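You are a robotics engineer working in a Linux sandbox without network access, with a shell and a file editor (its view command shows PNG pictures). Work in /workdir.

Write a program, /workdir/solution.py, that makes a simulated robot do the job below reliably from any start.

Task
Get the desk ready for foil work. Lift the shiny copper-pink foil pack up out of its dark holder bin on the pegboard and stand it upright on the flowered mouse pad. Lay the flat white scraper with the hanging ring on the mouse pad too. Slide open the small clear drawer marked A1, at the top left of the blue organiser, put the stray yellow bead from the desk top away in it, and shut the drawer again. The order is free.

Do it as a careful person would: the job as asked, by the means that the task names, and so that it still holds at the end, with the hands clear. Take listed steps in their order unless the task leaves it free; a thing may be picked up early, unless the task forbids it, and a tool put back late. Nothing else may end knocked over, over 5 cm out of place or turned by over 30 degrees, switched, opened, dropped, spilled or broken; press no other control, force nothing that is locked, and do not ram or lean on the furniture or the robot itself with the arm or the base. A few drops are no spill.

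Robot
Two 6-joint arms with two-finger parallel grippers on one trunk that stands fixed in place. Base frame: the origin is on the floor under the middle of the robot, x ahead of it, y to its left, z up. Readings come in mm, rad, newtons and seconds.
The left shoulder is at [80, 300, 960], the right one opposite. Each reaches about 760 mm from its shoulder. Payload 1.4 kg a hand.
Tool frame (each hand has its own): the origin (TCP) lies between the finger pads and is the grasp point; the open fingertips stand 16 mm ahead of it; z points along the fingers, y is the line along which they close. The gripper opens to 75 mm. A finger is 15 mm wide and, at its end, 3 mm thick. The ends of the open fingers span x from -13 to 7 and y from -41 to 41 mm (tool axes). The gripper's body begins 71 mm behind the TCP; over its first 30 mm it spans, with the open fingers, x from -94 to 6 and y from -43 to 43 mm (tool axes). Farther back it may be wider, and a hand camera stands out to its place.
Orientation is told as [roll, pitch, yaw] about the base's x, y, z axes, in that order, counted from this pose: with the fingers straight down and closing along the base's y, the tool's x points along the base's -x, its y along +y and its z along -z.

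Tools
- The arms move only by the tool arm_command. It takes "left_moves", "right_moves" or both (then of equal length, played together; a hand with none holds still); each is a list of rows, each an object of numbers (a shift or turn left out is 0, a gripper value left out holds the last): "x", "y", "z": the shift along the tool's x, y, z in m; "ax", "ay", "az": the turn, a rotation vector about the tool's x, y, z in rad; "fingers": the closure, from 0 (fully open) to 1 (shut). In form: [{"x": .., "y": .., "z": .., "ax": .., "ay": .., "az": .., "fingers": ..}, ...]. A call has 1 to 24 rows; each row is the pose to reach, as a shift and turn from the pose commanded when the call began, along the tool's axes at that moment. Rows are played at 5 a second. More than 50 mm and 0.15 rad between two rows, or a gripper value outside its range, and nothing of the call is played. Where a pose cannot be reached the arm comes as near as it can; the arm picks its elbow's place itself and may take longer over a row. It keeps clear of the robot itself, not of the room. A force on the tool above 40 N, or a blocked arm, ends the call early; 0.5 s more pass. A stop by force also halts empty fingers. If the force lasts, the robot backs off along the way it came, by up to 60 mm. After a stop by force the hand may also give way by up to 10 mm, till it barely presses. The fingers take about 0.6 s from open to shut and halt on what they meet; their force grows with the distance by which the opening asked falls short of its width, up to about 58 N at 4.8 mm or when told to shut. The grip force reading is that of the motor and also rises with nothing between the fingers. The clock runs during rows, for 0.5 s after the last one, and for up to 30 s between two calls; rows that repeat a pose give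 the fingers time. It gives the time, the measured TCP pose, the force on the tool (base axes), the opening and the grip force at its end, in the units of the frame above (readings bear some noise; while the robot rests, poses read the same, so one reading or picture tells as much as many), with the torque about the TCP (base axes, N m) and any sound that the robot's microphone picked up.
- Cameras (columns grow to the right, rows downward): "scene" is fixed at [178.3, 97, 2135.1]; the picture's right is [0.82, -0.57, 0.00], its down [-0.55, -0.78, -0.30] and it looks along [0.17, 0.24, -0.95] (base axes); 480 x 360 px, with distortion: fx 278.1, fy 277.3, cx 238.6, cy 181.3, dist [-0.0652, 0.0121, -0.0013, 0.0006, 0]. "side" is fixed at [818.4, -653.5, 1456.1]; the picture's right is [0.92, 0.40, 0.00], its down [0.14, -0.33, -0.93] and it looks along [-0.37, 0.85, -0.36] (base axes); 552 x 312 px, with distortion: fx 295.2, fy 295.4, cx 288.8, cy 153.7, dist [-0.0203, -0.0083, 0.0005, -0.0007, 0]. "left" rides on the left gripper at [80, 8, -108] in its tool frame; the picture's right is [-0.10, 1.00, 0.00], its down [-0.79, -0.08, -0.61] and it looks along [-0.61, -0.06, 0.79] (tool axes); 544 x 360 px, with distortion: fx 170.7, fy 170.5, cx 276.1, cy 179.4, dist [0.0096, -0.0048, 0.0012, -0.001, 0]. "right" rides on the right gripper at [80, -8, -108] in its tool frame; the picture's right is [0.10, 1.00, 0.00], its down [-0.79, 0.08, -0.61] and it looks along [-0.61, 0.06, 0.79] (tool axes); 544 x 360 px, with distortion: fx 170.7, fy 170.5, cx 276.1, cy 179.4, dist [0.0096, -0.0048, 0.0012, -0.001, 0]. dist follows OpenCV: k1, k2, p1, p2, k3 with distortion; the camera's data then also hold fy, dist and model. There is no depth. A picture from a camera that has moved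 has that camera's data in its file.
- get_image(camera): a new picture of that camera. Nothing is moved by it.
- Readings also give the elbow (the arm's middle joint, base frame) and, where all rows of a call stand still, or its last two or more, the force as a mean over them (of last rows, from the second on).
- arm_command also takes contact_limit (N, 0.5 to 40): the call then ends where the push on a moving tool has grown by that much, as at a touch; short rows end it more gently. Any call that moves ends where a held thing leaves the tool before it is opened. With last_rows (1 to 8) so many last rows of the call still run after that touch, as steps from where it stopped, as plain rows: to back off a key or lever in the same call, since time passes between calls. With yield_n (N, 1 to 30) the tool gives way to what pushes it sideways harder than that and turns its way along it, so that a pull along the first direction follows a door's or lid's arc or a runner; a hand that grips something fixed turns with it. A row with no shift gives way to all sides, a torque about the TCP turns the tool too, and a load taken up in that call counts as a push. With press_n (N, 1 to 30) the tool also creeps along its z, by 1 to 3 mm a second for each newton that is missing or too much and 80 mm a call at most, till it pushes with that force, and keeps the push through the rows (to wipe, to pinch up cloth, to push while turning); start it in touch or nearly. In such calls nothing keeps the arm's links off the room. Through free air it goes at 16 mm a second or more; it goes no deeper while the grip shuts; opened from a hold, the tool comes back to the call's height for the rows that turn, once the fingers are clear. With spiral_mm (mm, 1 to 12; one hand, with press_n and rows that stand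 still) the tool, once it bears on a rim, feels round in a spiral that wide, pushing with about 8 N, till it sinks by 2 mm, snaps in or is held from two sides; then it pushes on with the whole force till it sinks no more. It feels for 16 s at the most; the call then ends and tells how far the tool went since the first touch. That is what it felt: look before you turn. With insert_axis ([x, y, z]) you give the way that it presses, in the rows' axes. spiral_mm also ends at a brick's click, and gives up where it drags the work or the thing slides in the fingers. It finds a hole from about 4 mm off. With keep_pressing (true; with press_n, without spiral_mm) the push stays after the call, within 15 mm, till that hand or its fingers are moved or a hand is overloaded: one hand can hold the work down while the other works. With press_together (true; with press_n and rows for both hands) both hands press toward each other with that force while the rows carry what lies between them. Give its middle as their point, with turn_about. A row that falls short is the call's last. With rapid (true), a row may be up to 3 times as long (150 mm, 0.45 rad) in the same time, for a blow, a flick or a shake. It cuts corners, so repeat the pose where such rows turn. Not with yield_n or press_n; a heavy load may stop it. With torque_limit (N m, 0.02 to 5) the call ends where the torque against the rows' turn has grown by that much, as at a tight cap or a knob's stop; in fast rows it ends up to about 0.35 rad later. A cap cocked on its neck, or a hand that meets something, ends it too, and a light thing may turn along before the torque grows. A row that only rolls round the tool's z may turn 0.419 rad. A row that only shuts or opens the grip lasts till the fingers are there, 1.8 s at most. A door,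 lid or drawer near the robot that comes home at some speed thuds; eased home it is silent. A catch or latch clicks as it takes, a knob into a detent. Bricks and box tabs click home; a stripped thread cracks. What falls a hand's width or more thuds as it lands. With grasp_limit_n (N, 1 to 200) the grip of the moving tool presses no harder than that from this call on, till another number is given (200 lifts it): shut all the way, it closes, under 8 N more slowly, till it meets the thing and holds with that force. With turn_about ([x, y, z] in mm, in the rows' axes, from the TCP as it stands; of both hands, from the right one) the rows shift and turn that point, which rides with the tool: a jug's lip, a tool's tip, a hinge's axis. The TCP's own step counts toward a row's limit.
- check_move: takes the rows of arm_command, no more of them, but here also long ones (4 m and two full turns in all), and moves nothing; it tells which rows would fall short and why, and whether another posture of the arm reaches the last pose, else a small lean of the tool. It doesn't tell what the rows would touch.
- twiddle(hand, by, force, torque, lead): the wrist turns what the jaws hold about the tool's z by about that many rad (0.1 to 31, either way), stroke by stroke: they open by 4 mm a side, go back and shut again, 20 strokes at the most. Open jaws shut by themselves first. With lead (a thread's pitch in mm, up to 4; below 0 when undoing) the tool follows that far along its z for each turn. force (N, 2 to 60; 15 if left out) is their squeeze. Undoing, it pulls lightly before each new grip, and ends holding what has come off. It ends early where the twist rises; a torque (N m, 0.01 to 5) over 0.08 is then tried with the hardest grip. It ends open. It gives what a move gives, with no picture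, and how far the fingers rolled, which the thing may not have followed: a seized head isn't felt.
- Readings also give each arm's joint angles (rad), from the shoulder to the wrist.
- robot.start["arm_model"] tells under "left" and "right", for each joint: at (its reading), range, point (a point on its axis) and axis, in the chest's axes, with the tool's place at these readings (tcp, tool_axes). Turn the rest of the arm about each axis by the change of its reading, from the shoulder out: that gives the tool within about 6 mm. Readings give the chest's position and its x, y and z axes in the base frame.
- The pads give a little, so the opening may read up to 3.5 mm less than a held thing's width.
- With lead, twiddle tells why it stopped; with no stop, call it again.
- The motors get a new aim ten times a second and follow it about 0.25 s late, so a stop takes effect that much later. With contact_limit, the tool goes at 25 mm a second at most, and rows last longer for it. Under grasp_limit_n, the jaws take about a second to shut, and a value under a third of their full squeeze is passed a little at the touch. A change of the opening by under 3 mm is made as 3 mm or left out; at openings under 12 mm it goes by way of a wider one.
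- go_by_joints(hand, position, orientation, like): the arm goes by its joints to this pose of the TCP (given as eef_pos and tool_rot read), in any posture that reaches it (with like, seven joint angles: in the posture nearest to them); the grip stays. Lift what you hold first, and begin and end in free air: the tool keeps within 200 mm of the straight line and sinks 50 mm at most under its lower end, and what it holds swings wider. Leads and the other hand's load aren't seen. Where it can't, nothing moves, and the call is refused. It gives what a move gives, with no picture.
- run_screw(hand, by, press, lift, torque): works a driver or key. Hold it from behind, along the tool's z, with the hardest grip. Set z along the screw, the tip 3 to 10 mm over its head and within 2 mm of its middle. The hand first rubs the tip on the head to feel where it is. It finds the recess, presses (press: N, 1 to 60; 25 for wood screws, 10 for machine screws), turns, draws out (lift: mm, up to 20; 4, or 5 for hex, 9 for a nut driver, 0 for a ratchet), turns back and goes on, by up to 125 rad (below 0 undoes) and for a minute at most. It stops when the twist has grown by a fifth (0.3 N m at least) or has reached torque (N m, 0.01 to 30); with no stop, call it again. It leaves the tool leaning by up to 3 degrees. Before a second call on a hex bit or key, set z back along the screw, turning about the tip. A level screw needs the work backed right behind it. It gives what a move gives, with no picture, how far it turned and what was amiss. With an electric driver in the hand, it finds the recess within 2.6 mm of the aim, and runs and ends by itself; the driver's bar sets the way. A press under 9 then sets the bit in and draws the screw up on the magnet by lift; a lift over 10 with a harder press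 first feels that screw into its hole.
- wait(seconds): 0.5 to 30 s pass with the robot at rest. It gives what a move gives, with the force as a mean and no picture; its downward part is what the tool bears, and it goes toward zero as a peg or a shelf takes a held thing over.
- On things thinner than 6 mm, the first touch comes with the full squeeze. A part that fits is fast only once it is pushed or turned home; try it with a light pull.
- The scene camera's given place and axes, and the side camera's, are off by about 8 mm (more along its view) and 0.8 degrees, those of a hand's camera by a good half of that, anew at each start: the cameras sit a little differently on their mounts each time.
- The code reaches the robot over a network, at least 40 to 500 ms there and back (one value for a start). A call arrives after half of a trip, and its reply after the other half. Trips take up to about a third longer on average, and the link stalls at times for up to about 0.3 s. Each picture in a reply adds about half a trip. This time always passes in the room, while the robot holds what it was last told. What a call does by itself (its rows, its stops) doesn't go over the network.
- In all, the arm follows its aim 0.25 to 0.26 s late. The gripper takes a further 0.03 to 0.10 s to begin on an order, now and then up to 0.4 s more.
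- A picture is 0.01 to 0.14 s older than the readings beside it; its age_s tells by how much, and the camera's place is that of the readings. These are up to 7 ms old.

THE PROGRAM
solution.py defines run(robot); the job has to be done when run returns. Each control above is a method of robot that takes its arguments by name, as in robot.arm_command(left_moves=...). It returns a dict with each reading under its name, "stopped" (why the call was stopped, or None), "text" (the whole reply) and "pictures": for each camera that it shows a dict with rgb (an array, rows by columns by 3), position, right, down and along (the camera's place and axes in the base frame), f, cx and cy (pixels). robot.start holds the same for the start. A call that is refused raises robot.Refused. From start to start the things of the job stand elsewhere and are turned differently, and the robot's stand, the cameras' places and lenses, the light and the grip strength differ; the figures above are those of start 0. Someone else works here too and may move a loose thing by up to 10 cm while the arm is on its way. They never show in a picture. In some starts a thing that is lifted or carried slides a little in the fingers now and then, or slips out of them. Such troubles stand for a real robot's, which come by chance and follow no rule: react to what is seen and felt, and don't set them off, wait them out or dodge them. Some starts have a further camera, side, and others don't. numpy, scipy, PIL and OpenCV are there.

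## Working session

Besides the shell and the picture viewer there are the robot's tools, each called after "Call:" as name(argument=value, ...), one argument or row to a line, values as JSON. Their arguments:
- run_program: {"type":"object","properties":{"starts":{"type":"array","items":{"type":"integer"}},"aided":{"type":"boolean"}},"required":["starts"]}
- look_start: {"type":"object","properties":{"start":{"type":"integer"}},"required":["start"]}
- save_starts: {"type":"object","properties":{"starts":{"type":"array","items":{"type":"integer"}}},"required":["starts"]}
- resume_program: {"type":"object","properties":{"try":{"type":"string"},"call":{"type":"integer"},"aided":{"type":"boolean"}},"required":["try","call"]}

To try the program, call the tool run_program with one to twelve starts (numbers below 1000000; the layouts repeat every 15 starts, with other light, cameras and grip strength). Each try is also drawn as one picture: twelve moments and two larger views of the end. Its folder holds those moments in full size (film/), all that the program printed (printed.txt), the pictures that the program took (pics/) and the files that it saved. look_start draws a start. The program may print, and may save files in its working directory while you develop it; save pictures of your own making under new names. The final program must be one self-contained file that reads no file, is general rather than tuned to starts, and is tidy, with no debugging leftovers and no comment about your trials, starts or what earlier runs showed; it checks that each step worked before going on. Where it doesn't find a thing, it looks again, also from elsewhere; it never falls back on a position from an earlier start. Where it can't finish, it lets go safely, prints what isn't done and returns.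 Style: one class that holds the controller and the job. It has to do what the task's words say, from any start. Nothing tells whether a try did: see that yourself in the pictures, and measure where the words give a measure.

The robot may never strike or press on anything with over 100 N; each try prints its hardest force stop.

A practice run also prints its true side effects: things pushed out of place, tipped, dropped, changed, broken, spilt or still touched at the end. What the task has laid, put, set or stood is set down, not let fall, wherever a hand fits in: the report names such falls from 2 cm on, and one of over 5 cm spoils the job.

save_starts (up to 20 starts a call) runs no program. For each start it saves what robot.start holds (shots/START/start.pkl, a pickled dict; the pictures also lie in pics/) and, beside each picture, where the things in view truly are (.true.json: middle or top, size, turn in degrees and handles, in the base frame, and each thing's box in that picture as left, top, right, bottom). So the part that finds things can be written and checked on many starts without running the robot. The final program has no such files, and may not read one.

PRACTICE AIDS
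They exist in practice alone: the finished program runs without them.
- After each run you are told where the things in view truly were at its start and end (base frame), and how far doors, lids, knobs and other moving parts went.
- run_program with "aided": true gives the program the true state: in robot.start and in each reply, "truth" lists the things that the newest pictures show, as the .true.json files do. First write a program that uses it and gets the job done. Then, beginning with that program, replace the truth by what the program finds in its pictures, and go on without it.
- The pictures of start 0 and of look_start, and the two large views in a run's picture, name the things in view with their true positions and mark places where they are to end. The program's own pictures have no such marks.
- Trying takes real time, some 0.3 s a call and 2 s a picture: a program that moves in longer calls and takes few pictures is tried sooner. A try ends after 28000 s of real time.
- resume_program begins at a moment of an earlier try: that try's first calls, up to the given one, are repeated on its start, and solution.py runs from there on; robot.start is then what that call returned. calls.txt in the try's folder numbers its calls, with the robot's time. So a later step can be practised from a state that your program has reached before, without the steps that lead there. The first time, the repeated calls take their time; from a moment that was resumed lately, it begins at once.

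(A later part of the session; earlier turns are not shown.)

```bash
cd /workdir && cat src/w_job.py
```

```text
# Drawer A1 in the organiser's frame, and how high the top of its row lies over the desk.
TAB, TAB_WIDTH, TAB_LENGTH = np.array([37.75, -1.0, -32.5]), 21.0, 16.0
DRAWER_FLOOR, DRAWER_PULL, ORGANISER_HEIGHT = -44.0, 90.0, 206.0
# Also in the organiser's frame: where the plotter's side of the desk begins, and a bare spot to rest things on.
PLOTTER_SIDE, SPARE_SPOT = np.array([-310.0, 0, -40]), np.array([-90.0, -240, 0])
# Half sizes, and the squeeze in newtons for small hard things and for the foil.
BEAD, SCRAPER = np.array([BEAD_RADIUS, BEAD_RADIUS, BEAD_HEIGHT / 2]), np.array([SCRAPER_HALF, RING_RADIUS, 4.0])
FIRM_GRIP, LIGHT_GRIP = 25, 12
SCRAPER_GRIP = 20.0
FULL_OPENING = 75.0
FINGERS_DOWN, WRIST = np.diag([-1.0, 1, -1]), np.array([-44.0, 0, -166])


def hand(position, yaw, pitch, roll=0.0):
    """A tool pose whose fingers lean from straight down by pitch toward the heading yaw (degrees)."""
    spin = Rotation.from_euler("ZY", [yaw, -pitch], degrees=True).as_matrix()
    return frame(position, spin @ FINGERS_DOWN @ turn(np.radians(roll) * UP))


def yaw_of(direction):
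    return np.degrees(np.arctan2(direction[1], direction[0]))


def angles_of(pose):
    """The yaw and pitch of a hand whose fingers close along a level line."""
    ahead = np.cross(pose[:3, 1], UP)
    return yaw_of(ahead), np.degrees(np.arctan2(pose[:3, 2] @ ahead, -pose[2, 2]))


def shifted(pose, shift):
    return frame(pose[:3, 3] + shift, pose[:3, :3])


def line(start, end, step):
    """Poses from after the start up to the end, at most step mm and a like turn apart."""
    change = difference(end, start)
    count = int(max(np.linalg.norm(change[:3]) / step, np.linalg.norm(change[3:]) / min(0.12, step / 150))) + 1
    return [nudged(start, change * (k + 1) / count) for k in range(count)]


def hand_points(opening):
    """Points on the outside of the fingers, the gripper's body and the hand camera (tool frame)."""
    finger = [(7, 0, 16), (7, 3, 16), (-4, 0, 16), (-4, 3, 16), (-15, 5, 4), (7, 7, -9), (-31, 10, -17), (7, 17, -34)]
    finger = np.array(finger, float) + [0, opening / 2, 0]
    body = [(x, y, z) for x in (6, -44, -94) for y in (-50, 0, 50) for z in (-68, -105)]
    wrist = [(x, y, z) for x in (-5, -85) for y in (-40, 40) for z in (-150, -200)]
    camera = [(x, y, z) for x, z in ((98, -94), (112, -113), (64, -122)) for y in (-15, 31)]
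    return np.vstack([finger, finger * [1, -1, 1], body, wrist, camera])


def wrist_motor(pose, shoulder):
    """Points on the far end of the motor that sticks out of the wrist, in the upright plane of the arm."""
    wrist = carry(pose, WRIST)
    side = unit(np.cross(UP, wrist - shoulder))
    out = unit(np.cross(pose[:3, 2], side))
    return wrist + 102 * out + 33 * np.array([side, -side, np.cross(out, side), np.cross(side, out)])


def gap_to_box(points, pose, low, high):
    local = carry(inverse(pose), points)
    beyond = np.maximum(np.asarray(low) - local, local - np.asarray(high))
    return np.min(np.linalg.norm(np.maximum(beyond, 0), axis=1) + np.minimum(beyond.max(1), 0))


def require(condition, trouble):
    if not condition:
        raise RuntimeError(trouble)


class FoilDesk:
    """Controls the left arm and does the job with it; the right arm stays where it is."""

    def __init__(self, robot):
        start = robot.start
        self.robot = robot
        self.chain = make_chain(start["arm_model"]["left"], np.array(start["chest position"]))
        self.shoulder = self.chain.points[0]
        self.right_hand = level_frame(start["right_eef_pos"], 0.0)
        self.offsets = np.zeros(6)
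        self.read(start)
        self.aim, self.aim_known = self.reading, False
        self.nominal = self.mount = inverse(self.reading) @ make_view(start["pictures"]["left"]).pose
        self.sightings = []
        self.organiser = self.desk = self.pad = self.bead = self.scraper = self.pack = self.load = None
        self.drawer_out, self.shut_mark, self.pack_shelved, self.last_held = 0.0, None, True, np.eye(4)

    # Moving

    def read(self, reply):
        axes = Rotation.from_euler("xyz", reply["left_tool_rot"]).as_matrix() @ FINGERS_DOWN
        self.joints = np.array(reply["left_joint angles"])[JOINTS]
        self.opening, self.force = reply["left_width"], np.array(reply["left_contact_force"])
        self.take_reading(frame(reply["left_eef_pos"], axes))

    def take_reading(self, pose):
        self.reading = pose
        self.joints = solve(self.chain, pose, self.joints, margin=-0.1)[0]

    @property
    def tool(self):
        """Where the tool truly is, as far as the calibration tells."""
        return forward(self.chain, self.joints + self.offsets)

    def as_read(self, pose):
        return forward(self.chain, solve(self.chain, pose, self.joints, self.offsets)[0])

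    def reachable(self, *poses):
        joints = self.chain.rest
        for pose in poses:
            joints, miss = solve(self.chain, pose, joints, self.offsets)
            if miss > 1:
                return False
        return True

    def radial(self, point):
        """The heading from the shoulder to a point, in degrees."""
        return yaw_of(point - self.shoulder)

    def rows(self, aims, opening=None):
        rows = []
        for aim in aims:
            step = inverse(self.aim) @ aim
            values = np.r_[step[:3, 3] / 1000, turn_of(step[:3, :3])]
            rows.append(dict(zip(("x", "y", "z", "ax", "ay", "az"), values.tolist())))
            if opening is not None:
                rows[-1]["fingers"] = float(np.clip(1 - opening / FULL_OPENING, 0, 1))
        return rows

    def playable(self, poses):
        """Whether the robot itself sees nothing against this path."""
        aims = [self.as_read(pose) for pose in poses[::-(len(poses) // 20 + 1)][::-1]]
        return "every row is in reach" in self.robot.check_move(left_moves=self.rows(aims))["text"]

    def play(self, aims, opening=None, **options):
        """Sends poses in the motors' own terms, and watches that the arm gets through them with its load."""
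        for first in range(0, len(aims), 24):
            batch = aims[first:first + 24]
            reply = self.robot.arm_command(left_moves=self.rows(batch, opening), **options)
            self.read(reply)
            stopped = reply["stopped"] or "out of reach" in reply["text"]
            self.aim = self.reading if stopped else batch[-1]
            self.aim_known &= not stopped
            if self.load is not None:
                self.last_held = self.tool @ self.load.pose
                if self.opening < self.load.width / 2:
                    name, self.load = self.load.name, None
                    raise RuntimeError(f"the {name} slipped out of the fingers")
            require(not stopped, "the arm was stopped on its way")

    def renew_aim(self):
        """Rows count from the commanded pose, which a stop leaves unknown; this commands a known one in free air."""
        if not self.aim_known:
            angles = Rotation.from_matrix(self.reading[:3, :3] @ FINGERS_DOWN).as_euler("xyz")
            self.aim = self.reading
            self.read(self.robot.go_by_joints(
                hand="left", position=self.aim[:3, 3].tolist(), orientation=angles.tolist(),
                like=np.insert(self.joints, 2, 0).tolist()))
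            self.aim_known = True

    def go(self, *poses, step=30.0, keep_lead=False, **options):
        """Goes through the poses in straight lines."""
        aims, lead = [self.aim], difference(self.aim, self.reading) * keep_lead
        for pose in poses:
            aims += line(aims[-1], self.within_reach(nudged(self.as_read(pose), lead)), step)
        self.play(aims[1:] + aims[-1:], **options)

    def settle(self, goal, tolerance=2.0, most=15.0):
        """Leads the command beyond the goal until the soft joints have brought the tool there."""
        wanted = self.as_read(goal)
        for _ in range(10):
            error = difference(wanted, self.reading)
            size = np.linalg.norm(error[:3])
            if size < tolerance:
                return
            lead = difference(self.aim, wanted) + error * np.repeat([max(0.8, 2.5 / size), 0.4], 3)
            lead[:3] *= min(1, most / np.linalg.norm(lead[:3]))
            lead[3:] = np.clip(lead[3:], -0.025, 0.025)
            self.play(line(self.aim, self.within_reach(nudged(wanted, lead)), 20.0))

    def within_reach(self, aim):
        return forward(self.chain, solve(self.chain, aim, self.joints)[0])

    def feel(self, goal, way, slack, pace=3.0, firm=9.0, most=24.0, push=17.0, steer=0.4):
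        """Creeps along the way until the tool stalls; gives how far short of the goal, or infinity without a stall.

        Within slack of the goal the command has to be firm mm ahead for that, and farther off most mm;
        where the arm is stiff, a force of push newtons tells sooner."""
        wanted, gaps = self.as_read(goal), []
        for _ in range(70):
            error = difference(wanted, self.reading)
            gaps.append(error[:3] @ way)
            lead = difference(self.aim, self.reading)[:3] @ way
            stalled = len(gaps) > 3 and gaps[-4] - gaps[-1] < 0.8 * pace
            moving = len(gaps) == 1 or gaps[-2] - gaps[-1] > 1
            pressing = not moving and -self.force @ way > push
            if lead > most or pressing or (stalled and gaps[-1] < slack and lead > firm):
                return gaps[-1]
            if gaps[-1] < -slack:
                break
            gain = steer * moving
            aside = np.clip(gain * (error[:3] - gaps[-1] * way), -2, 2)
            stride = np.clip((gaps[-1] - slack) / 3, pace, 9)
            step = np.r_[stride * way + aside, gain * error[3:] / 2]
            self.play(line(self.aim, self.within_reach(nudged(self.aim, step)), stride / 2))
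        return np.inf

    def ease_off(self, rise):
        """Takes the downward push off what the tool rests on, and lifts it by a little."""
        height = self.reading[2, 3] + rise
        self.play(line(self.aim, shifted(self.aim, (self.reading[2, 3] - self.aim[2, 3] - 3) * UP), 6.0))
        for _ in range(10 if rise else 0):
            if self.reading[2, 3] < height:
                self.play([shifted(self.aim, 2 * UP)])

    def fingers(self, opening, force=200):
        self.play([self.aim] * 4, opening=opening, grasp_limit_n=force)

    def holds(self, width):
        return abs(self.opening - width) < 7.5

    def release(self, room):
        self.load = None
        self.fingers(min(self.opening + room, FULL_OPENING))

    def retreat(self):
        """Backs out of wherever a step was broken off."""
        if self.load is None:
            self.fingers(min(self.opening + 14, FULL_OPENING))
        tool = self.tool
        self.go(shifted(tool, 50 * (UP if self.load else -tool[:3, 2])), step=10.0)
        self.renew_aim()

    def clearance(self, pose, opening):
        """How far the hand and its load stay from the back of the desk, what stands before it, and the robot."""
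        points = hand_points(opening)
        if self.load is not None:
            points = np.vstack([points, carry(self.load.pose, self.load.corners)])
        points = np.vstack([carry(pose, points), wrist_motor(pose, self.shoulder)])
        base = frame(self.shoulder, np.eye(3))
        gaps = [-TAB_LENGTH - carry(inverse(self.organiser), points)[:, 1].max(),
                gap_to_box(points, self.organiser, PLOTTER_SIDE - 900, PLOTTER_SIDE),
                gap_to_box(points, base, (-300, -900, -900), (80, 200, -40)),
                gap_to_box(points, base, (-300, -65, -900), (65, 65, 145)),
                gap_to_box(points, self.right_hand, (-300, -55, -16), (100, 55, 400))]
        if self.drawer_out > 3:
            low = (0, -self.drawer_out - TAB_LENGTH, -CELL[1])
            gaps.append(gap_to_box(points, self.organiser, low, (CELL[0], 0, 0)))
        if self.pack is not None:
            gaps.append(gap_to_box(points, self.pack, -PACK, PACK) - 25)
        return min(gaps)

    def route(self, goal, *further):
        """The shortest of a few ways to the goal that stays in reach and clear of things; None without one."""
        if not self.reachable(goal, *further) or self.clearance(goal, self.opening) < 0:
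            return None
        start, back = self.tool, -self.organiser[:3, 1]
        least = min(25, *(self.clearance(pose, self.opening) - 4 for pose in (start, goal)))
        ways = [[goal]]
        for away, rise in ((0, 50), (50, 0), (50, 50), (0, 120), (100, 0), (100, 80), (50, 150), (160, 40), (0, 200)):
            first, last = (shifted(pose, away * back + rise * UP) for pose in (start, goal))
            ways += [[first, goal], [last, goal], [first, last, goal]]
        for way in ways:
            poses = [p for a, b in zip([start] + way, way) for p in line(a, b, 20.0)]
            if (min(self.clearance(p, self.opening) for p in poses) >= least
                    and self.reachable(*poses[::-3], *(shifted(p, 20 * UP) for p in way[:-1]))
                    and self.playable(poses + list(further))):
                return way
        return None

    def travel(self, goal, **options):
        way = self.route(goal)
        require(way is not None, "there is no free way for the arm")
        self.go(*way, **options)

    # Seeing

    def look(self):
        view = make_view(self.robot.get_image(camera="left")["pictures"]["left"])
        self.take_reading(view.pose @ inverse(self.nominal))
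        view.pose = self.tool @ self.mount
        view.hidden = hand_mask(view, self.mount, self.opening)
        return view

    def sight_organiser(self, view):
        """Corrects the organiser's place as seen from here; gives the camera's pose in its frame, or None."""
        guess = inverse(self.organiser) @ view.pose
        camera = fit_organiser(view, guess)
        if camera is None:
            camera = find_organiser(view)
        if camera is None or np.linalg.norm(camera[:3, 3] - guess[:3, 3]) > 25:
            return None
        tab = carry(view.pose @ inverse(camera), TAB)
        self.organiser = shifted(self.organiser, tab - carry(self.organiser, TAB))
        return camera

    def fit_calibration(self):
        """Fits the joint offsets to the sightings that agree with each other; gives their number."""
        places = [carry(forward(self.chain, q) @ self.mount @ inverse(c), TAB) for q, c in self.sightings]
        middle = min(places, key=lambda place: np.linalg.norm(np.array(places) - place, axis=1).sum())
        agreed = [s for s, place in zip(self.sightings, places) if np.linalg.norm(place - middle) < 42]
        self.offsets, self.organiser = fit_offsets(self.chain, self.mount, agreed)
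        self.desk = self.organiser[2, 3] - ORGANISER_HEIGHT
        return len(agreed)

    def calibrate(self):
        """Finds the organiser, and learns from several views of its grid how the readings differ from the truth."""
        views = []
< truncated lines 310-505 >
...58, 45), 40), ((38, -75, 35), 45), ((60, -70, 60), 35)):
            self.travel(self.organiser @ hand(place, 90, pitch))
            view = self.look()
            camera = self.sight_organiser(view)
            mark = None if camera is None else drawer_travel(view, camera)
            if mark is not None:
                if self.shut_mark is None:
                    self.shut_mark = np.clip(mark, -1, 1)
                self.drawer_out = mark - self.shut_mark
                return view
        raise RuntimeError("the marking A1 isn't in sight")

    def take_tab(self):
        self.travel(self.at_tab(55), opening=44)
        self.sight_organiser(self.look())
        self.go(self.at_tab(22), step=12.0)
        self.settle(self.at_tab(22))
        self.sight_organiser(self.look())
        self.go(self.at_tab(7), step=4.0, keep_lead=True)
        self.settle(self.at_tab(4))
        self.fingers(0)
        require(self.holds(TAB_WIDTH), "the fingers missed the drawer's tab")

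    def leave_tab(self):
        self.fingers(44)
        self.go(shifted(self.tool, -45 * self.organiser[:3, 1]), step=10.0)
        self.inspect_drawer()

    def open_drawer(self):
        self.inspect_drawer()
        if self.drawer_out < DRAWER_PULL - 15:
            self.take_tab()
            goal = shifted(self.tool, (self.drawer_out - DRAWER_PULL) * self.organiser[:3, 1])
            self.drawer_out = DRAWER_PULL
            self.go(goal, step=6.0)
            self.settle(goal, 5, 40)
            self.leave_tab()
        require(self.drawer_out >= DRAWER_PULL - 15, "the drawer didn't open far enough")

    def shut_drawer(self):
        self.inspect_drawer()
        if self.drawer_out > 0.8:
            self.take_tab()
            inward = self.organiser[:3, 1]
            self.feel(shifted(self.tool, self.drawer_out * inward), inward, 2.2, pace=1.5, most=45, push=36, steer=0)
            self.leave_tab()
        require(self.drawer_out < 1.3, "the drawer isn't shut")

    def bead_in_drawer(self, view):
        middle = find_bead(view, self.organiser[2, 3] + DRAWER_FLOOR)
        low, high = (0, -self.drawer_out, -CELL[1]), (CELL[0], 20, 0)
        return middle is not None and gap_to_box([middle], self.organiser, low, high) < 0

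    def bead_grasp(self, bead, opening):
        point = bead[:3, 3]
        yaw = self.radial(point)
        grasps = [self.at_desk(point, yaw + swing, pitch)
                  for pitch in (15, 30, 0, -15, 40, -28) for swing in (0, -25, 25, -50, 50, -75, 75, -100, 100)]
        return self.free_grasp(grasps, opening, [(self.scraper, SCRAPER)])

    def over_floor(self, height):
        """The pose that holds the bead so high over the floor of the open drawer."""
        pose = hand(np.zeros(3), 90, 40)
        middle = np.array([TAB[0], -0.38 * self.drawer_out, DRAWER_FLOOR + BEAD_RADIUS + 1 + height])
        return self.organiser @ shifted(pose, middle - carry(pose, self.load.pose[:3, 3]))

    def put_bead_in_drawer(self):
        if self.load is None:
            if self.bead is None and self.bead_in_drawer(self.inspect_drawer()):
                return
            bead, self.bead = self.locate("bead", self.see_bead, self.bead), None
            self.pick("bead", bead, self.see_bead, self.bead_grasp, 2 * BEAD_RADIUS, BEAD, 2.5)
        self.inspect_drawer()
        require(self.drawer_out > DRAWER_PULL - 20, "the drawer isn't open")
        self.go(self.over_floor(80), self.over_floor(48), step=12.0)
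        self.settle(self.over_floor(48))
        self.go(self.over_floor(16), step=5.0, keep_lead=True)
        self.settle(self.over_floor(5))
        miss = np.linalg.norm(difference(self.over_floor(5), self.tool)[:3])
        require(miss < 9, "the bead didn't get into the drawer")
        clear = shifted(self.over_floor(80), -10 * self.organiser[:3, 1])
        self.release(9)
        self.go(clear, step=8.0)
        if not self.bead_in_drawer(self.inspect_drawer()):
            self.bead = self.search_desk(self.see_bead, None)
            require(self.bead is None, "the bead fell beside the drawer")

    # The scraper

    def scraper_places(self, held, margin):
        """Tool poses that lay the scraper on the pad with so much reach to spare, the best first."""
        places = []
        for x, y, angles in ((-72, 0, (90, 270)), (72, 0, (90, 270)), (0, -45, (0, 180)), (0, 45, (0, 180)),
                             (-40, -45, (0, 180)), (40, 45, (0, 180)), (40, -45, (0, 180)), (-40, 45, (0, 180))):
            for angle in angles:
                for swing in (0, -20, 20):
                    pose = self.pad @ level_frame((x, y, 4), np.radians(angle + swing)) @ inverse(held)
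                    askew = abs((angles_of(pose)[0] - self.radial(pose[:3, 3]) + 180) % 360 - 180)
                    places.append((askew + 2 * abs(swing) + 50 * bool(x * y), pose))
        for _, pose in sorted(places, key=lambda place: place[0]):
            farther = shifted(pose, margin * heading(np.radians(self.radial(pose[:3, 3]))) - 15 * UP)
            if self.clearance(pose, 50) > 20 and self.reachable(farther, shifted(pose, 50 * UP)):
                yield pose

    def scraper_grasp(self, scraper, opening):
        """Best is a grasp that reaches the pad as well; any other serves to bring the scraper to a better spot."""
        point, yaw = carry(scraper, (-2, 0, 0)), yaw_of(scraper[:3, 0])
        yaws = sorted((yaw, yaw + 180), key=lambda a: -np.cos(np.radians(a - self.radial(point))))
        grasps = [self.at_desk(point, a, pitch) for a in yaws for pitch in (25, 33, 40, 45, 10, 0, -15)]
        useful = (grasp for margin in (35, 15) for grasp in grasps
                  if next(self.scraper_places(inverse(grasp) @ scraper, margin), None) is not None)
        return self.free_grasp(itertools.chain(useful, grasps), opening, [(self.bead, BEAD)])

    def scraper_on_pad(self):
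        self.locate_pad()
        self.scraper = self.locate("scraper", self.see_scraper, self.scraper)
        return self.room_on_pad(carry(self.scraper, [(-SCRAPER_HALF, 0, 0), (SCRAPER_HALF, 0, 0)])) > 10

    def lay_scraper(self):
        if self.load is None:
            if self.scraper_on_pad():
                return
            self.pick("scraper", self.scraper, self.see_scraper, self.scraper_grasp, SCRAPER_GRIP, SCRAPER, 0)
        self.locate_pad()
        places = self.scraper_places(self.load.pose, 0)
        place = next((p for p in places if self.route(shifted(p, 55 * UP), p) is not None), None)
        if place is None:
            self.scraper = self.set_aside()
            raise RuntimeError("the mouse pad is out of reach with this grasp")
        self.scraper = self.set_down(place)
        self.go(shifted(self.tool, 55 * UP), step=12.0)
        require(self.scraper_on_pad(), "the scraper doesn't lie on the mouse pad")

    # The foil pack

    def pegboard_views(self):
        for yaw, rise in ((35, 290), (60, 290), (10, 290), (45, 200), (45, 370), (85, 290)):
            yield hand(self.shoulder + 210 * heading(np.radians(yaw)) + rise * UP, yaw + 5, 85)

    @staticmethod
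    def at_pack(pack, pitch, back=0.0):
        """The pose that holds the upright pack as low as leaves the camera above its foot, or stands back from it."""
        lowest = carry(hand(np.zeros(3), 0, pitch), hand_points(0))[:, 2].min()
        height = max(PACK[2] - 36, 11 - PACK[2] - lowest)
        return hand(carry(pack, (0, -3 - back, height)), yaw_of(pack[:3, 1]), pitch)

    @staticmethod
    def way_out(pack, grasp):
        """Poses that lean the pack away from the ledge above it, lift it over the bin's rim and bring it forward."""
        poses = []
        for rise, lean, forward_by in ((4, 3, 1), (24, 6, 3), (48, 10, 5), (72, 15, 8), (74, 15, 45), (70, 6, 105)):
            foot = frame((0, -PACK[1] - forward_by, rise - PACK[2]), turn([np.radians(lean), 0, 0]))
            poses.append(pack @ shifted(foot, foot[:3, :3] @ [0, PACK[1], PACK[2]]) @ inverse(pack) @ grasp)
        return poses

    def take_shelved_pack(self, pack):
        for back in (150, 90, 45):
            self.go(self.at_pack(pack, 85, back), step=20.0)
            pack = find_shelved_pack(self.look())
            require(pack is not None, "the foil pack was lost from sight")
        for pitch in range(70, 90, 2):
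            way = self.way_out(pack, self.at_pack(pack, pitch))
            if self.reachable(self.at_pack(pack, pitch, -14), *(shifted(pose, 18 * UP) for pose in way)):
                break
        self.go(self.at_pack(pack, pitch, 40), step=10.0)
        self.settle(self.at_pack(pack, pitch, 40), 2, 22)
        self.go(self.at_pack(pack, pitch, 8), step=5.0, keep_lead=True)
        self.settle(self.at_pack(pack, pitch), 2, 22)
        self.grip("foil pack", pack, PACK, 2 * PACK[0], LIGHT_GRIP)
        self.go(*way[:4], step=5.0, keep_lead=True)
        self.settle(way[3], 3, 26)
        self.go(*way[4:], step=8.0, keep_lead=True)
        self.pack_shelved = False
        self.go(hand(self.shoulder + 300 * heading(np.radians(15)) + 280 * UP, 15, pitch))
        swing = pack_swing(self.look(), self.tool @ self.load.pose, self.tool[:3, 3])
        self.load.pose = pivoted(self.load.pose, np.zeros(3), max(swing - np.clip(swing, -0.05, 0.05), -0.12))

    def pack_grasp(self, pack, opening):
        """The pack is taken by its top if that is in reach; else, when it lies, by its middle."""
        if pack[2, 2] > 0.7:
            grasps = [hand(carry(pack, (0, 0, PACK[2] - 30)), yaw_of(pack[:3, 0]) + swing, pitch)
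                      for pitch in (40, 55, 15) for swing in (0, 180, 90, 270)]
        else:
            rise = (2 * np.abs(pack[2, :3]) @ PACK - 21) * UP
            middles = ((0, 15), (0, 30), (0, 3), (-15, 45), (-40, 30))
            holds = [(1, 36, -15), (1, 38, -10)] + [(sign, *middle) for middle in middles for sign in (1, -1)]
            grasps = [shifted(self.at_desk(carry(pack, (0, 0, sign * end)), yaw_of(sign * pack[:3, 2]), pitch), rise)
                      for sign, end, pitch in holds]
        return self.free_grasp(grasps, opening, [(self.scraper, SCRAPER)])

    def take_loose_pack(self):
        pack, self.pack = self.pack, None
        pack = self.hover("foil pack", pack, self.see_pack, self.pack_grasp, FULL_OPENING, 75)
        grasp = self.pack_grasp(pack, FULL_OPENING)
        yaw, pitch = angles_of(grasp)
        self.travel(shifted(grasp, 55 * UP))
        self.settle(shifted(grasp, 55 * UP))
        self.go(shifted(grasp, 8 * UP), step=5.0, keep_lead=True)
        self.settle(grasp, 3)
        self.grip("foil pack", pack, PACK, 2 * PACK[np.abs(grasp[:3, 1] @ pack[:3, :3]).argmax()], LIGHT_GRIP)
        self.go(shifted(grasp, 30 * UP), hand(grasp[:3, 3] + 150 * UP, yaw, max(pitch, 30)), step=12.0)

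    def pack_place(self):
        """The tool pose that stands the pack on the pad with the most room around it."""
        yaw, best = angles_of(inverse(self.load.pose))[0], None
        for x, y, swing in np.ndindex(7, 5, 5):
            point = carry(self.pad, (25.0 * x - 75, 22.0 * y - 44, PACK[2]))
            pack = level_frame(point, np.radians(self.radial(point) - yaw + 20 * (swing - 2)))
            pose, corners = pack @ inverse(self.load.pose), carry(pack, PACK_CORNERS)
            room = min(self.room_on_pad(corners), self.clearance(pose, FULL_OPENING))
            if self.scraper is not None:
                room = min(room, gap_to_box(corners, self.scraper, -SCRAPER, SCRAPER),
                           gap_to_box(carry(pose, hand_points(60)), self.scraper, -SCRAPER, SCRAPER) + 15)
            score = min(room, 50) - 3 * abs(swing - 2)
            if (room > 5 and (best is None or score > best[0])
                    and self.reachable(shifted(pose, -25 * UP), shifted(pose, 55 * UP))):
                best = score, pose
        require(best is not None, "no free part of the mouse pad is in reach")
        return best[1]

    def held_by_top(self):
        return self.load.pose[0, 2] < 0 and self.load.pose[2, 2] < 0

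    def pack_on_pad(self):
        self.locate_pad()
        return self.pack[2, 2] > 0.9 and self.room_on_pad(carry(self.pack, PACK_CORNERS)) > 0

    def stand_pack(self):
        if self.load is None:
            self.fingers(FULL_OPENING)
            self.locate_pad()
            shelved = self.search(find_shelved_pack, self.pegboard_views()) if self.pack_shelved else None
            if shelved is not None:
                self.take_shelved_pack(shelved)
            else:
                self.pack = self.locate("foil pack", self.see_pack, self.pack)
                if self.pack_on_pad():
                    return
                self.take_loose_pack()
        if not self.held_by_top():
            self.pack = self.set_aside((0, 30, -30) if self.load.pose[0, 2] < 0 else (100, -100, 85, -85))
            self.take_loose_pack()
        require(self.held_by_top(), "the foil pack can't be stood up with this grasp")
        pack = self.set_down(self.pack_place())
        self.back_away()
        self.pack = level_frame(pack[:3, 3], np.arctan2(pack[1, 0], pack[0, 0]))
        seen = fit_pack(self.look(), self.pack, np.array([10, 10, 6, 0.02, 0.02, 0.1]))
        require(seen is not None, "the foil pack isn't seen standing")
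        require(self.pack_on_pad(), "the foil pack stands beside the mouse pad")

    # The job

    def tried(self, step):
        try:
            step()
        except (RuntimeError, ValueError, cv2.error, self.robot.Refused) as trouble:
            print(f"{step.__name__}: {trouble}")
            return False
        return True

    def attempt(self, step, tries=5):
        """Does a step, backing out and beginning it anew when it goes wrong; True if it worked."""
        if self.load is not None:
            return False
        for _ in range(tries):
            if self.tried(step):
                return True
            self.tried(self.retreat)
        if self.load is not None:
            self.tried(self.set_aside)
        return False

    def withdraw(self):
        self.travel(next(self.desk_views()))

    def run(self):
        if not self.attempt(self.calibrate, 3):
            print("Not done: the whole job, as the organiser wasn't found.")
            return
        self.attempt(self.survey)
        bead = self.attempt(self.open_drawer) and self.attempt(self.put_bead_in_drawer)
        drawer = self.attempt(self.shut_drawer)
        self.attempt(self.lay_scraper)
        pack = self.attempt(self.stand_pack)
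        scraper = self.attempt(self.lay_scraper, 2)
        self.attempt(self.withdraw, 2)
        parts = {"the bead in drawer A1": bead, "drawer A1 shut": drawer,
                 "the scraper on the mouse pad": scraper, "the foil pack upright on the mouse pad": pack}
        missing = [part for part, done in parts.items() if not done]
        print(f"Not done: {', '.join(missing)}." if missing else "The desk is ready.")


def run(robot):
    FoilDesk(robot).run()
```

```bash
cd /workdir && sed -n 305,510p src/w_job.py
```

```text
        return len(agreed)

    def calibrate(self):
        """Finds the organiser, and learns from several views of its grid how the readings differ from the truth."""
        views = []

        def take_view():
            views.append(self.look())
            camera = find_organiser(views[-1])
            if camera is not None:
                self.sightings.append((self.joints, camera))

        self.renew_aim()
        for place, yaw, pitch in (((260, -70, 80), 10, 45), ((220, -130, 60), 0, 55), ((250, -40, 120), -20, 50),
                                  ((250, -100, 110), 35, 55), ((210, -200, 50), -10, 60)):
            pose = hand(self.shoulder + place, yaw, pitch)
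            if self.playable(line(self.tool, pose, 30.0)):
                self.go(pose, opening=FULL_OPENING)
                take_view()
            if len(self.sightings) >= 2:
                break
        require(self.sightings, "the blue organiser isn't in sight")
        self.fit_calibration()
        for place, yaw, pitch, roll in (((110, -190, -10), 65, 35, 0), ((150, -150, -50), 50, 50, 0),
                                        ((60, -140, -40), 75, 80, 0), ((60, -140, -40), 75, 75, -75),
                                        ((20, -170, -20), 95, 65, 45), ((38, -160, -10), 90, 45, 0)):
            way = self.route(self.organiser @ hand(place, yaw, pitch, roll))
            if way is not None:
                self.go(*way)
                take_view()
        mount = fit_mount(views, self.nominal)
        self.mount = self.nominal if mount is None else mount
        require(self.fit_calibration() >= 3, "the blue organiser wasn't seen well enough")

    def desk_views(self):
        """Poses from which the camera looks over the desk before the robot."""
        below = np.r_[self.shoulder[:2], self.desk]
        for place, yaw, pitch in (((242, -65, 240), -15, 20), ((233, -233, 220), -45, 30), ((270, 0, 220), -80, 0),
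                                  ((217, 38, 190), 10, 10), ((215, -372, 200), -60, 35), ((346, -200, 180), -30, 25),
                                  ((205, 143, 220), 35, 15), ((240, -90, 150), -60, -10)):
            yield hand(below + place, yaw, pitch)

    def view_of(self, point):
        """A pose that shows the desk around a point."""
        yaw, above = self.radial(point), np.r_[point[:2], self.desk + (170 if self.pack is None else 220)]
        poses = [hand(above - back * heading(np.radians(yaw)), yaw, pitch) for back, pitch in (
            (90, 25), (120, 25), (150, 25), (30, 10), (0, 0), (-40, 0), (190, 30), (230, 30), (280, 35))]
        return next((p for p in poses if self.reachable(p) and self.clearance(p, self.opening) > 25), poses[0])

    def search(self, finder, poses):
        """What the finder makes of the first view that shows its thing; None if none does."""
        for pose in poses:
            way = self.route(pose)
            if way is not None:
                self.go(*way)
                found = finder(self.look())
                if found is not None:
                    return found
        return None

    def search_desk(self, finder, last_seen):
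        poses = [] if last_seen is None else [self.view_of(last_seen[:3, 3])]
        return self.search(finder, poses + list(self.desk_views()))

    def locate(self, name, finder, last_seen):
        found = self.search_desk(finder, last_seen)
        require(found is not None, f"the {name} isn't in sight")
        return found

    def spot_ahead(self, view):
        """The point of the desk that the part of the picture before the fingers is centred on."""
        return on_level(view, view.pose, [(view.lens[0, 2], view.lens[1, 2] - 30)], self.desk)[0]

    def see_pad(self, view):
        return find_pad(view, self.spot_ahead(view), self.desk)

    def see_bead(self, view):
        middle = find_bead(view, self.desk)
        return None if middle is None else level_frame(middle, 0.0)

    def see_scraper(self, view):
        half = min(340, 60 + 0.9 * (view.pose[2, 3] - self.desk))
        return find_scraper(view, self.spot_ahead(view), half, self.desk)

    def see_pack(self, view):
        """The loose pack's pose. Its ends look alike; the top is the one farther from where its foot came down."""
        pad = self.see_pad(view)
        pack = find_loose_pack(view, self.spot_ahead(view), self.desk, self.pad if pad is None else pad)
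        foot = np.r_[carry(self.last_held, (0, 0, -PACK[2]))[:2], self.desk]
        if pack is not None and carry(inverse(pack), foot)[2] > 0:
            return pack @ np.diag([1, -1, -1, 1])
        return pack

    def locate_pad(self):
        self.pad = self.locate("mouse pad", self.see_pad, self.pad)

    def survey(self):
        self.travel(next(self.desk_views()))
        view = self.look()
        self.pad, self.bead, self.scraper = self.see_pad(view), self.see_bead(view), self.see_scraper(view)

    def room_on_pad(self, points):
        """How far inside the pad's outline the points lie."""
        return np.min(PAD - np.abs(carry(inverse(self.pad), points)[:, :2]))

    # Picking things off the desk

    def at_desk(self, point, yaw, pitch):
        """The pose with the fingertips on the desk and their pads about that point."""
        pose = hand(np.zeros(3), yaw, pitch)
        pad, lowest = carry(pose, (1, 0, 10)), carry(pose, hand_points(0)[:4])[:, 2].min()
        return shifted(pose, np.array([point[0] - pad[0], point[1] - pad[1], self.desk - lowest]))

    def free_grasp(self, grasps, opening, others):
        """The first of the grasps that is in reach and leaves room for the hand."""
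        for grasp in grasps:
            above, points = shifted(grasp, 50 * UP), carry(grasp, hand_points(opening))
            if (min(self.clearance(pose, opening) for pose in (grasp, above)) > 14
                    and all(gap_to_box(points, pose, -half, half) > 6 for pose, half in others if pose is not None)
                    and self.route(above, shifted(grasp, -15 * UP)) is not None):
                return grasp
        raise RuntimeError("there is no room to grasp")

    def hover(self, name, thing, finder, choose, opening, height=50):
        """Goes above a thing until it is seen there as it was last; gives its pose."""
        self.fingers(FULL_OPENING)
        for _ in range(5):
            self.travel(shifted(choose(thing, opening), height * UP))
            last, thing = thing, finder(self.look())
            if thing is None:
                thing = self.locate(name, finder, last)
            elif np.linalg.norm(thing[:3, 3] - last[:3, 3]) < 12:
                return thing
        raise RuntimeError(f"the {name} isn't where it was seen")

    def pick(self, name, thing, finder, choose, width, half, rise):
        """Grasps a low thing with the fingertips that high over the desk, and lifts it."""
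        opening = width + 26
        thing = self.hover(name, thing, finder, choose, opening)
        grasp = choose(thing, opening)
        self.travel(shifted(grasp, 26 * UP), opening=opening)
        self.settle(shifted(grasp, 26 * UP), 3)
        require(self.feel(grasp, -UP, 10) < 10, f"the fingers didn't reach the desk beside the {name}")
        self.desk += self.tool[2, 3] - grasp[2, 3]
        seen = finder(self.look())
        thing = thing if seen is None else seen
        grasp = self.at_desk(thing[:3, 3], *angles_of(grasp))
        require(np.linalg.norm(difference(grasp, self.tool)[:3]) < 14, f"the {name} isn't between the fingers")
        self.ease_off(rise)
        self.settle(shifted(grasp, rise * UP), 4, 9)
        self.grip(name, thing, half, width, FIRM_GRIP)
        self.go(shifted(self.tool, 50 * UP), step=12.0)

    def grip(self, name, thing, half, width, force):
        held = inverse(self.tool) @ thing
        held[1, 3] = 0
        self.fingers(0, force)
        require(self.holds(width), f"the fingers missed the {name}")
        corners = (2 * np.array(list(np.ndindex(2, 2, 2))) - 1) * half
        self.load = SimpleNamespace(name=name, width=width, pose=held, corners=corners, taken=self.tool)

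    def set_down(self, place):
        """Lowers the load until it bears, wherever it has slid to in the fingers, and lets go; gives its pose."""
        self.travel(shifted(place, 55 * UP))
        self.settle(shifted(place, 50 * UP), 6)
        gap = self.feel(place, -UP, 12, firm=13.0)
        require(gap < 42, f"the {self.load.name} didn't come to rest")
        self.ease_off(0)
        self.release(26)
        return shifted(self.last_held, -gap * UP)

    def back_away(self):
        """Takes the open fingers away from what they have set down."""
        tool = self.tool
        away = unit(0.5 * UP - tool[:3, 2])
        self.go(shifted(tool, 40 * away), shifted(tool, 105 * away), step=8.0)

    def set_aside(self, swings=(0, 30, -30)):
        """Rests the load, the way up that it was found, on a bare spot of the desk close to the robot."""
        point = np.r_[carry(self.organiser, SPARE_SPOT)[:2], self.desk]
        for swing in swings:
            pose = hand(np.zeros(3), self.radial(point) + swing, angles_of(self.load.taken)[1])
            corners = carry(pose @ self.load.pose, self.load.corners)
            place = shifted(pose, point - np.r_[corners.mean(0)[:2], corners[:, 2].min()])
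            if self.route(shifted(place, 55 * UP), place) is not None:
                thing = self.set_down(place)
                self.back_away()
                return thing
        raise RuntimeError(f"there is no room to put the {self.load.name} down")

    # The drawer and the bead

    def at_tab(self, depth):
        """The pose with the fingertips that far from the drawer's front, on both sides of its tab."""
        pose = hand(np.zeros(3), 90, 65)
        tips = TAB + [0, -self.drawer_out - depth, -2]
        return self.organiser @ shifted(pose, tips - carry(pose, (0, 0, 16)))

    def inspect_drawer(self):
        """Looks down on the drawer and measures by its marking how far it stands out; gives the view."""
        for place, pitch in (((38, -58, 45), 40), ((38, -75, 35), 45), ((60, -70, 60), 35)):
            self.travel(self.organiser @ hand(place, 90, pitch))
            view = self.look()
            camera = self.sight_organiser(view)
            mark = None if camera is None else drawer_travel(view, camera)
            if mark is not None:
```

```bash
cd /workdir && cat src/v_pack.py && cat src/v_base.py
```

```text
# Half the foil pack's width, thickness and height; its frame has z along its height.
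PACK = np.array([30.0, 12.5, 65.0])
FOIL_FRINGE = 1.0  # pixels by which the foil's colour falls short of its outline
PACK_CORNERS = np.array([(2 * np.array(signs) - 1) * (PACK - 3 + 3 * axis)
                         for signs in np.ndindex(2, 2, 2) for axis in np.eye(3)])


def copper(view):
    """From 0 to 1, how much each pixel has the foil's colour."""
    red, green, blue = np.moveaxis(cv2.GaussianBlur(balanced(view), (0, 0), 0.6), 2, 0)
    warmth = red - blue
    strength = np.clip(warmth / (0.3 * np.minimum(red, 0.8 * np.percentile(red, 60)) + 4), 0, 1)
    off_hue = np.abs(green - blue - 0.22 * warmth) - 0.12 * warmth
    return strength * np.clip((6 - off_hue) / 4, 0, 1) * ~view.hidden


def pack_outline(view, pose):
    """Points along the pack's outline in its own frame, their pixels, and the normals that point into it."""
    pixels = project(view, view.pose, carry(pose, PACK_CORNERS))
    order = cv2.convexHull(pixels.astype(np.float32), returnPoints=False).ravel()
    points, tangents = [], []
    for a, b in zip(PACK_CORNERS[order], PACK_CORNERS[np.roll(order, -1)]):
        count = int(np.linalg.norm(b - a) / 2.5) - 2
        points += [a + (b - a) * (k + 1.5) / (count + 2) for k in range(count)]
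        tangents += [unit(b - a)] * count
    points, tangents = np.array(points).reshape(-1, 3), np.array(tangents).reshape(-1, 3)
    pixels, across = normals(view, view.pose, carry(pose, points), tangents @ pose[:3, :3].T)
    return points, pixels, -across


def fit_pack(view, guess, spread):
    """Pulls a guess of the pack's pose onto its outline; spread is the doubt in each shift and turn."""
    image, change = copper(view), np.zeros(6)
    free = cv2.erode((~view.hidden).astype(np.float32), np.ones((5, 5)))
    for span in (12, 7, 4, 3, 2.5):
        points, pixels, across = pack_outline(view, nudged(guess, change * spread))
        seen, good = edge_steps(image, pixels, across, span, 0.22)
        good &= in_picture(view, seen, 3) & (sample(free, seen) > 0.9) & (sample(image, seen - 3 * across) < 0.45)
        if good.sum() < 20:
            return None

        def misses(x):
            off = project(view, view.pose, carry(nudged(guess, x * spread), points[good])) - seen[good]
            return np.r_[(np.sum(off * across[good], 1) + FOIL_FRINGE) / 1.2, x]

        fit = least_squares(misses, change, loss="soft_l1")
        change = fit.x
    on_line = points[good][np.abs(fit.fun[:-6]) < 1.2]
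    sides = [np.sum((sign * on_line[:, 0] > PACK[0] - 3.5) & (np.abs(on_line[:, 2]) < PACK[2] - 4)) for sign in (1, -1)]
    view.q = (sides, len(on_line), int(good.sum()))
    return nudged(guess, change * spread) if min(sides) >= 6 and len(on_line) > 0.7 * good.sum() else None


def wall_heading(view, towards):
    """The heading into the wall that lies roughly that way, from the level and upright edges on it."""
    grey = np.clip(255 * np.sqrt(view.rgb.mean(2) / 255), 0, 255).astype(np.uint8)
    ends = cv2.createLineSegmentDetector().detect(grey)[0].reshape(-1, 2, 2)
    ends = ends[sample(view.hidden.astype(np.float32), ends.mean(1)) < 0.5]
    first, second = (rays(view, view.pose, ends[:, k]) for k in (0, 1))
    planes = np.cross(first, second)
    length = np.linalg.norm(planes, axis=1)
    keep = (length > 0.07) & (unit(first + second) @ heading(towards) > 0.6)
    angles = towards + np.arange(-0.6, 0.6, 0.005)
    lines = np.vstack([[heading(angle + np.pi / 2) for angle in angles], UP])
    votes = []
    for roll in np.arange(-0.06, 0.06, 0.004):
        slant = np.abs(unit(planes[keep]) @ turn(roll * heading(towards)) @ lines.T)
        votes.append(length[keep] @ np.exp(-(np.minimum(slant[:, :-1], slant[:, -1:]) / 0.012) ** 2))
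    return angles[np.max(votes, 0).argmax()]


def find_shelved_pack(view):
    """The pose of the pack that sticks up out of a dark bin (y into the wall)."""
    mask = cv2.morphologyEx((copper(view) > 0.5).astype(np.uint8), cv2.MORPH_OPEN, np.ones((3, 3)))
    mask = cv2.morphologyEx(mask, cv2.MORPH_CLOSE, np.ones((3, 3)))
    for outline in sorted(outlines(mask, 120), key=cv2.contourArea, reverse=True)[:6]:
        way = rays(view, view.pose, outline)
        towards = np.arctan2(*way.mean(0)[1::-1])
        ahead = way @ heading(towards)
        across, rise = way @ heading(towards + np.pi / 2) / ahead, way[:, 2] / ahead
        reach = 2 * PACK[0] / np.ptp(np.percentile(across, [3, 97]))
        if not 0.7 < np.ptp(rise) / np.ptp(across) < 2 or reach > 700:
            continue
        wall = wall_heading(view, towards)
        middle = view.pose[:3, 3] + (reach + PACK[1]) * heading(towards) + (reach * rise.max() - PACK[2]) * UP
        pose = fit_pack(view, level_frame(middle, wall - np.pi / 2), np.array([30, 30, 20, 0.01, 0.01, 0.003]))
        if pose is not None:
            foot, beside = (project(view, view.pose, carry(pose, [(x, -30, z) for z in zs for x in xs])) for xs, zs in (
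                ((-15, 0, 15), (-40, -28)), ((-50, 50), (10, 25, 40))))
            if np.median(sample(view.rgb.max(2), foot)) < 0.75 * np.median(sample(view.rgb.max(2), beside)):
                return pose
    return None


def pivoted(pack, pivot, angle):
    spin = turn(angle * pack[:3, 0])
    return frame(pivot + spin @ (pack[:3, 3] - pivot), spin @ pack[:3, :3])


def pack_swing(view, pack, pivot):
    """The angle by which the held pack has swung about the fingers, told by how wide its lower half looks."""
    shades, foil = cv2.split(np.log(cv2.GaussianBlur(view.rgb, (0, 0), 0.8) + 15)), copper(view)
    side, shift, slant, height = np.meshgrid(
        (-1, 1), np.arange(-4, 4.1, 0.5), (-0.03, 0, 0.03), np.arange(-55, -9, 3), indexing="ij")
    points = np.stack([side * (PACK[0] - 1) + shift + slant * (height + 30), 3.5 - PACK[1] + 0 * side, height], -1)

    def fit(angle):
        pose = pivoted(pack, pivot, angle)
        pixels = project(view, view.pose, carry(pose, points))
        inward = unit(project(view, view.pose, carry(pose, points - side[..., None] * [1, 0, 0])) - pixels + 1e-9)
        steps = [sample(shade, pixels + 1.5 * inward) - sample(shade, pixels - 1.5 * inward) for shade in shades]
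        edge = np.minimum(np.linalg.norm(steps, axis=0), 0.6)
        edge += 0.3 * (sample(foil, pixels + 6 * inward) - sample(foil, pixels - 2 * inward))
        seen = in_picture(view, pixels)
        return np.max(np.sum(np.sum(edge * seen, -1) / np.maximum(seen.sum(-1), 6), 0))

    angle = max(np.radians(np.arange(-20, 21)), key=fit)
    view.q = (round(fit(angle), 2), np.degrees(angle))
    return angle if fit(angle) > 1.1 else 0.0


def foil_evidence(view, pad):
    """Four images: the foil's colour against the desk or the pad's print, the same with the dark that foil may
    mirror, where the desk or the pad shows, and what is in sight."""
    rgb = cv2.GaussianBlur(balanced(view), (0, 0), 0.8)
    shade, foil = np.log(rgb + 15), copper(view)
    pixels = np.argwhere(np.ones_like(foil))[:, ::-1]
    places = carry(inverse(pad), on_level(view, view.pose, pixels, pad[2, 3])).reshape(rgb.shape)[..., :2]
    beyond = np.max(np.abs(places) - PAD, 2)
    printed = (beyond < -5) & ~view.hidden
    if printed.sum() > 300:
        x, y = np.moveaxis(np.clip(places / PAD, -1.1, 1.1), 2, 0)
        terms, weight = np.dstack([np.ones_like(x), x, y, y * y, y ** 3, x * y]), np.ones((printed.sum(), 1))
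        for scale in np.geomspace(0.4, 0.05, 9):
            off = shade - terms @ np.linalg.lstsq(terms[printed] * weight, shade[printed] * weight, rcond=None)[0]
            weight = 1 / (1 + np.sum(off[printed] ** 2, 1, keepdims=True) / scale ** 2)
        odd = np.clip(np.linalg.norm(off - 0.5 * off.mean(2, keepdims=True), axis=2) / 0.08 - 0.6, 0, 1)
        petals = rgb[..., 0] > 0.9 * np.percentile(rgb[..., 0], 88)
        foil = np.where(beyond < 6, foil * odd * ~petals, foil)
    foil = cv2.morphologyEx(foil.astype(np.float32), cv2.MORPH_OPEN, np.ones((3, 3)))
    foil = cv2.morphologyEx(foil, cv2.MORPH_CLOSE, np.ones((9, 9)))
    bare = (np.ptp(rgb, axis=2) < 0.16 * (rgb[..., 1] + 30)) & (rgb[..., 1] > 0.4 * np.percentile(rgb, 85))
    dark = np.clip(5 * (0.6 - rgb[..., 1] / np.percentile(rgb, 85)), 0, 1) * (beyond > 6)
    body = np.maximum(foil, 0.7 * dark * (cv2.dilate(foil, np.ones((41, 41))) > 0.7))
    ground = (1 - foil) * np.where(bare | (beyond < 8), 1, 0.4)
    return (np.dstack([foil, body, ground, np.ones_like(foil)]) * ~view.hidden[..., None]).astype(np.float32)


def silhouette_score(view, evidence, pose):
    """How well the pack's outline at that pose is filled with foil and has the desk or the pad around it."""
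    sums = []
    for corners in (PACK_CORNERS, PACK_CORNERS + 10 * np.sign(PACK_CORNERS)):
        pixels = project(view, view.pose, carry(pose, corners))
        if not in_picture(view, pixels, -150).all():
            return 0.0
        hull = cv2.convexHull((16 * pixels).round().astype(np.int32))
        mask = cv2.fillConvexPoly(np.zeros(view.hidden.shape, np.uint8), hull, 1, shift=4)
        sums.append(np.r_[np.multiply(cv2.mean(evidence, mask), cv2.countNonZero(mask)), cv2.contourArea(hull) / 256])
    inside, around = (part / max(part[3], 0.75 * part[4], 1) for part in (sums[0], sums[1] - sums[0]))
    return min(inside[1], 0.3 + 3 * inside[0]) + around[2] - 1


def find_loose_pack(view, centre, desk, pad):
    """The pose of the pack where it stands, lies flat or lies on its side, on the desk or on the pad."""
    evidence, found = foil_evidence(view, pad), []
    for posture in (np.eye(3), turn([np.pi / 2, 0, 0]), turn([0, np.pi / 2, 0])):
        height = desk + PAD_THICKNESS / 2 + np.abs(posture[2]) @ PACK

        def placed(x):
            return frame((x[0], x[1], height), turn(x[2] * UP) @ posture)

        def miss(x):
            return -silhouette_score(view, evidence, placed(x))

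        foil, seen, places = plan_view(view, evidence[..., 1], centre, 320, 4.0, height)
        blobs = cv2.GaussianBlur(foil * seen, (0, 0), 6) - cv2.GaussianBlur(foil * seen, (0, 0), 16)
        peaks = np.argwhere((blobs == cv2.dilate(blobs, np.ones((15, 15)))) & (blobs > 0.1))
        starts = [np.r_[places[r, c, :2], angle] for r, c in peaks for angle in np.arange(12) * np.pi / 12]
        for start in sorted(starts, key=miss)[:4]:
            fit = polish(miss, polish(miss, start, (20, 20, 0.2)).x, (-8, 8, -0.1))
            found.append((-fit.fun, placed(fit.x)))
    score, pose = max(found, key=lambda f: f[0], default=(0, None))
    view.q = (round(score, 2), pose)
    return pose if score > 0.51 else None
"""Gets the desk ready for foil work, with the left arm and its hand camera.

The bead goes into drawer A1, which is shut again; the scraper is laid and the foil pack stood on the mouse pad.
Poses are 4 x 4 matrices in the base frame, in millimetres.
"""
import itertools
from types import SimpleNamespace

import cv2
import numpy as np
from scipy.ndimage import map_coordinates
from scipy.optimize import least_squares, minimize
from scipy.spatial.transform import Rotation

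UP = np.array([0.0, 0.0, 1.0])


def unit(v):
    return v / np.linalg.norm(v, axis=-1, keepdims=True)


def turn(vector):
    return Rotation.from_rotvec(vector).as_matrix()


def turn_of(matrix):
    return Rotation.from_matrix(matrix).as_rotvec()


def frame(position, axes):
    pose = np.eye(4)
    pose[:3, :3], pose[:3, 3] = axes, position
    return pose


def inverse(pose):
    return frame(-pose[:3, :3].T @ pose[:3, 3], pose[:3, :3].T)


def carry(pose, points):
    return np.asarray(points, float) @ pose[:3, :3].T + pose[:3, 3]


def nudged(pose, change):
    """The pose shifted by change[:3] and turned on the spot by change[3:]."""
    return frame(pose[:3, 3] + change[:3], turn(change[3:]) @ pose[:3, :3])


def polish(cost, start, steps):
    simplex = start + np.vstack([np.zeros(len(steps)), np.diag(steps)])
    return minimize(cost, start, method="Nelder-Mead", options={"initial_simplex": simplex, "xatol": 0.02})


def make_view(picture):
    axes = np.column_stack([picture["right"], picture["down"], picture["along"]])
    lens = np.array([[picture["f"], 0, picture["cx"]],
                     [0, picture.get("fy", picture["f"]), picture["cy"]], [0, 0, 1]])
    return SimpleNamespace(
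        rgb=np.asarray(picture["rgb"], np.float32), lens=lens,
        dist=np.asarray(picture.get("dist", np.zeros(5)), float),
        pose=frame(picture["position"], Rotation.from_matrix(axes).as_matrix()))


def project(view, camera, points):
    """Pixels of points for a camera at that pose; far off the picture for those behind it."""
    local = carry(inverse(camera), points)
    depth = np.maximum(local[..., 2], 1e-3)
    x, y = np.clip(local[..., 0] / depth, -3, 3), np.clip(local[..., 1] / depth, -3, 3)
    k1, k2, p1, p2, k3 = view.dist
    r2 = x * x + y * y
    gain = 1 + r2 * (k1 + r2 * (k2 + r2 * k3))
    u = x * gain + 2 * p1 * x * y + p2 * (r2 + 2 * x * x)
    v = y * gain + 2 * p2 * x * y + p1 * (r2 + 2 * y * y)
    pixels = np.stack([u, v], -1) * view.lens[[0, 1], [0, 1]] + view.lens[:2, 2]
    return np.where(((r2 < 4.6) & (local[..., 2] > 5))[..., None], pixels, -1000 + 100 * np.stack([x, y], -1))


def rays(view, camera, pixels):
    flat = cv2.undistortPoints(np.asarray(pixels, float).reshape(-1, 1, 2), view.lens, view.dist)[:, 0]
    return unit(np.column_stack([flat, np.ones(len(flat))])) @ camera[:3, :3].T


def on_level(view, camera, pixels, height):
    way = rays(view, camera, pixels)
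    return camera[:3, 3] + way * ((height - camera[2, 3]) / np.minimum(way[:, 2:], -1e-3))


def sample(image, pixels, order=1):
    return map_coordinates(image, [pixels[..., 1], pixels[..., 0]], order=order, mode="nearest")


def in_picture(view, pixels, margin=2):
    size = np.array(view.rgb.shape[1::-1])
    return np.all((pixels >= margin) & (pixels <= size - 1 - margin), -1)


def outlines(mask, least):
    found = cv2.findContours(mask.astype(np.uint8), cv2.RETR_CCOMP, cv2.CHAIN_APPROX_NONE)
    return [c for c, links in zip(found[0], found[1][0] if found[0] else [])
            if links[3] < 0 and cv2.contourArea(c) >= least]


def normals(view, camera, points, tangents):
    pixels = project(view, camera, points)
    along = unit(project(view, camera, points + tangents) - pixels + 1e-9)
    return pixels, along[:, ::-1] * [1, -1]
```

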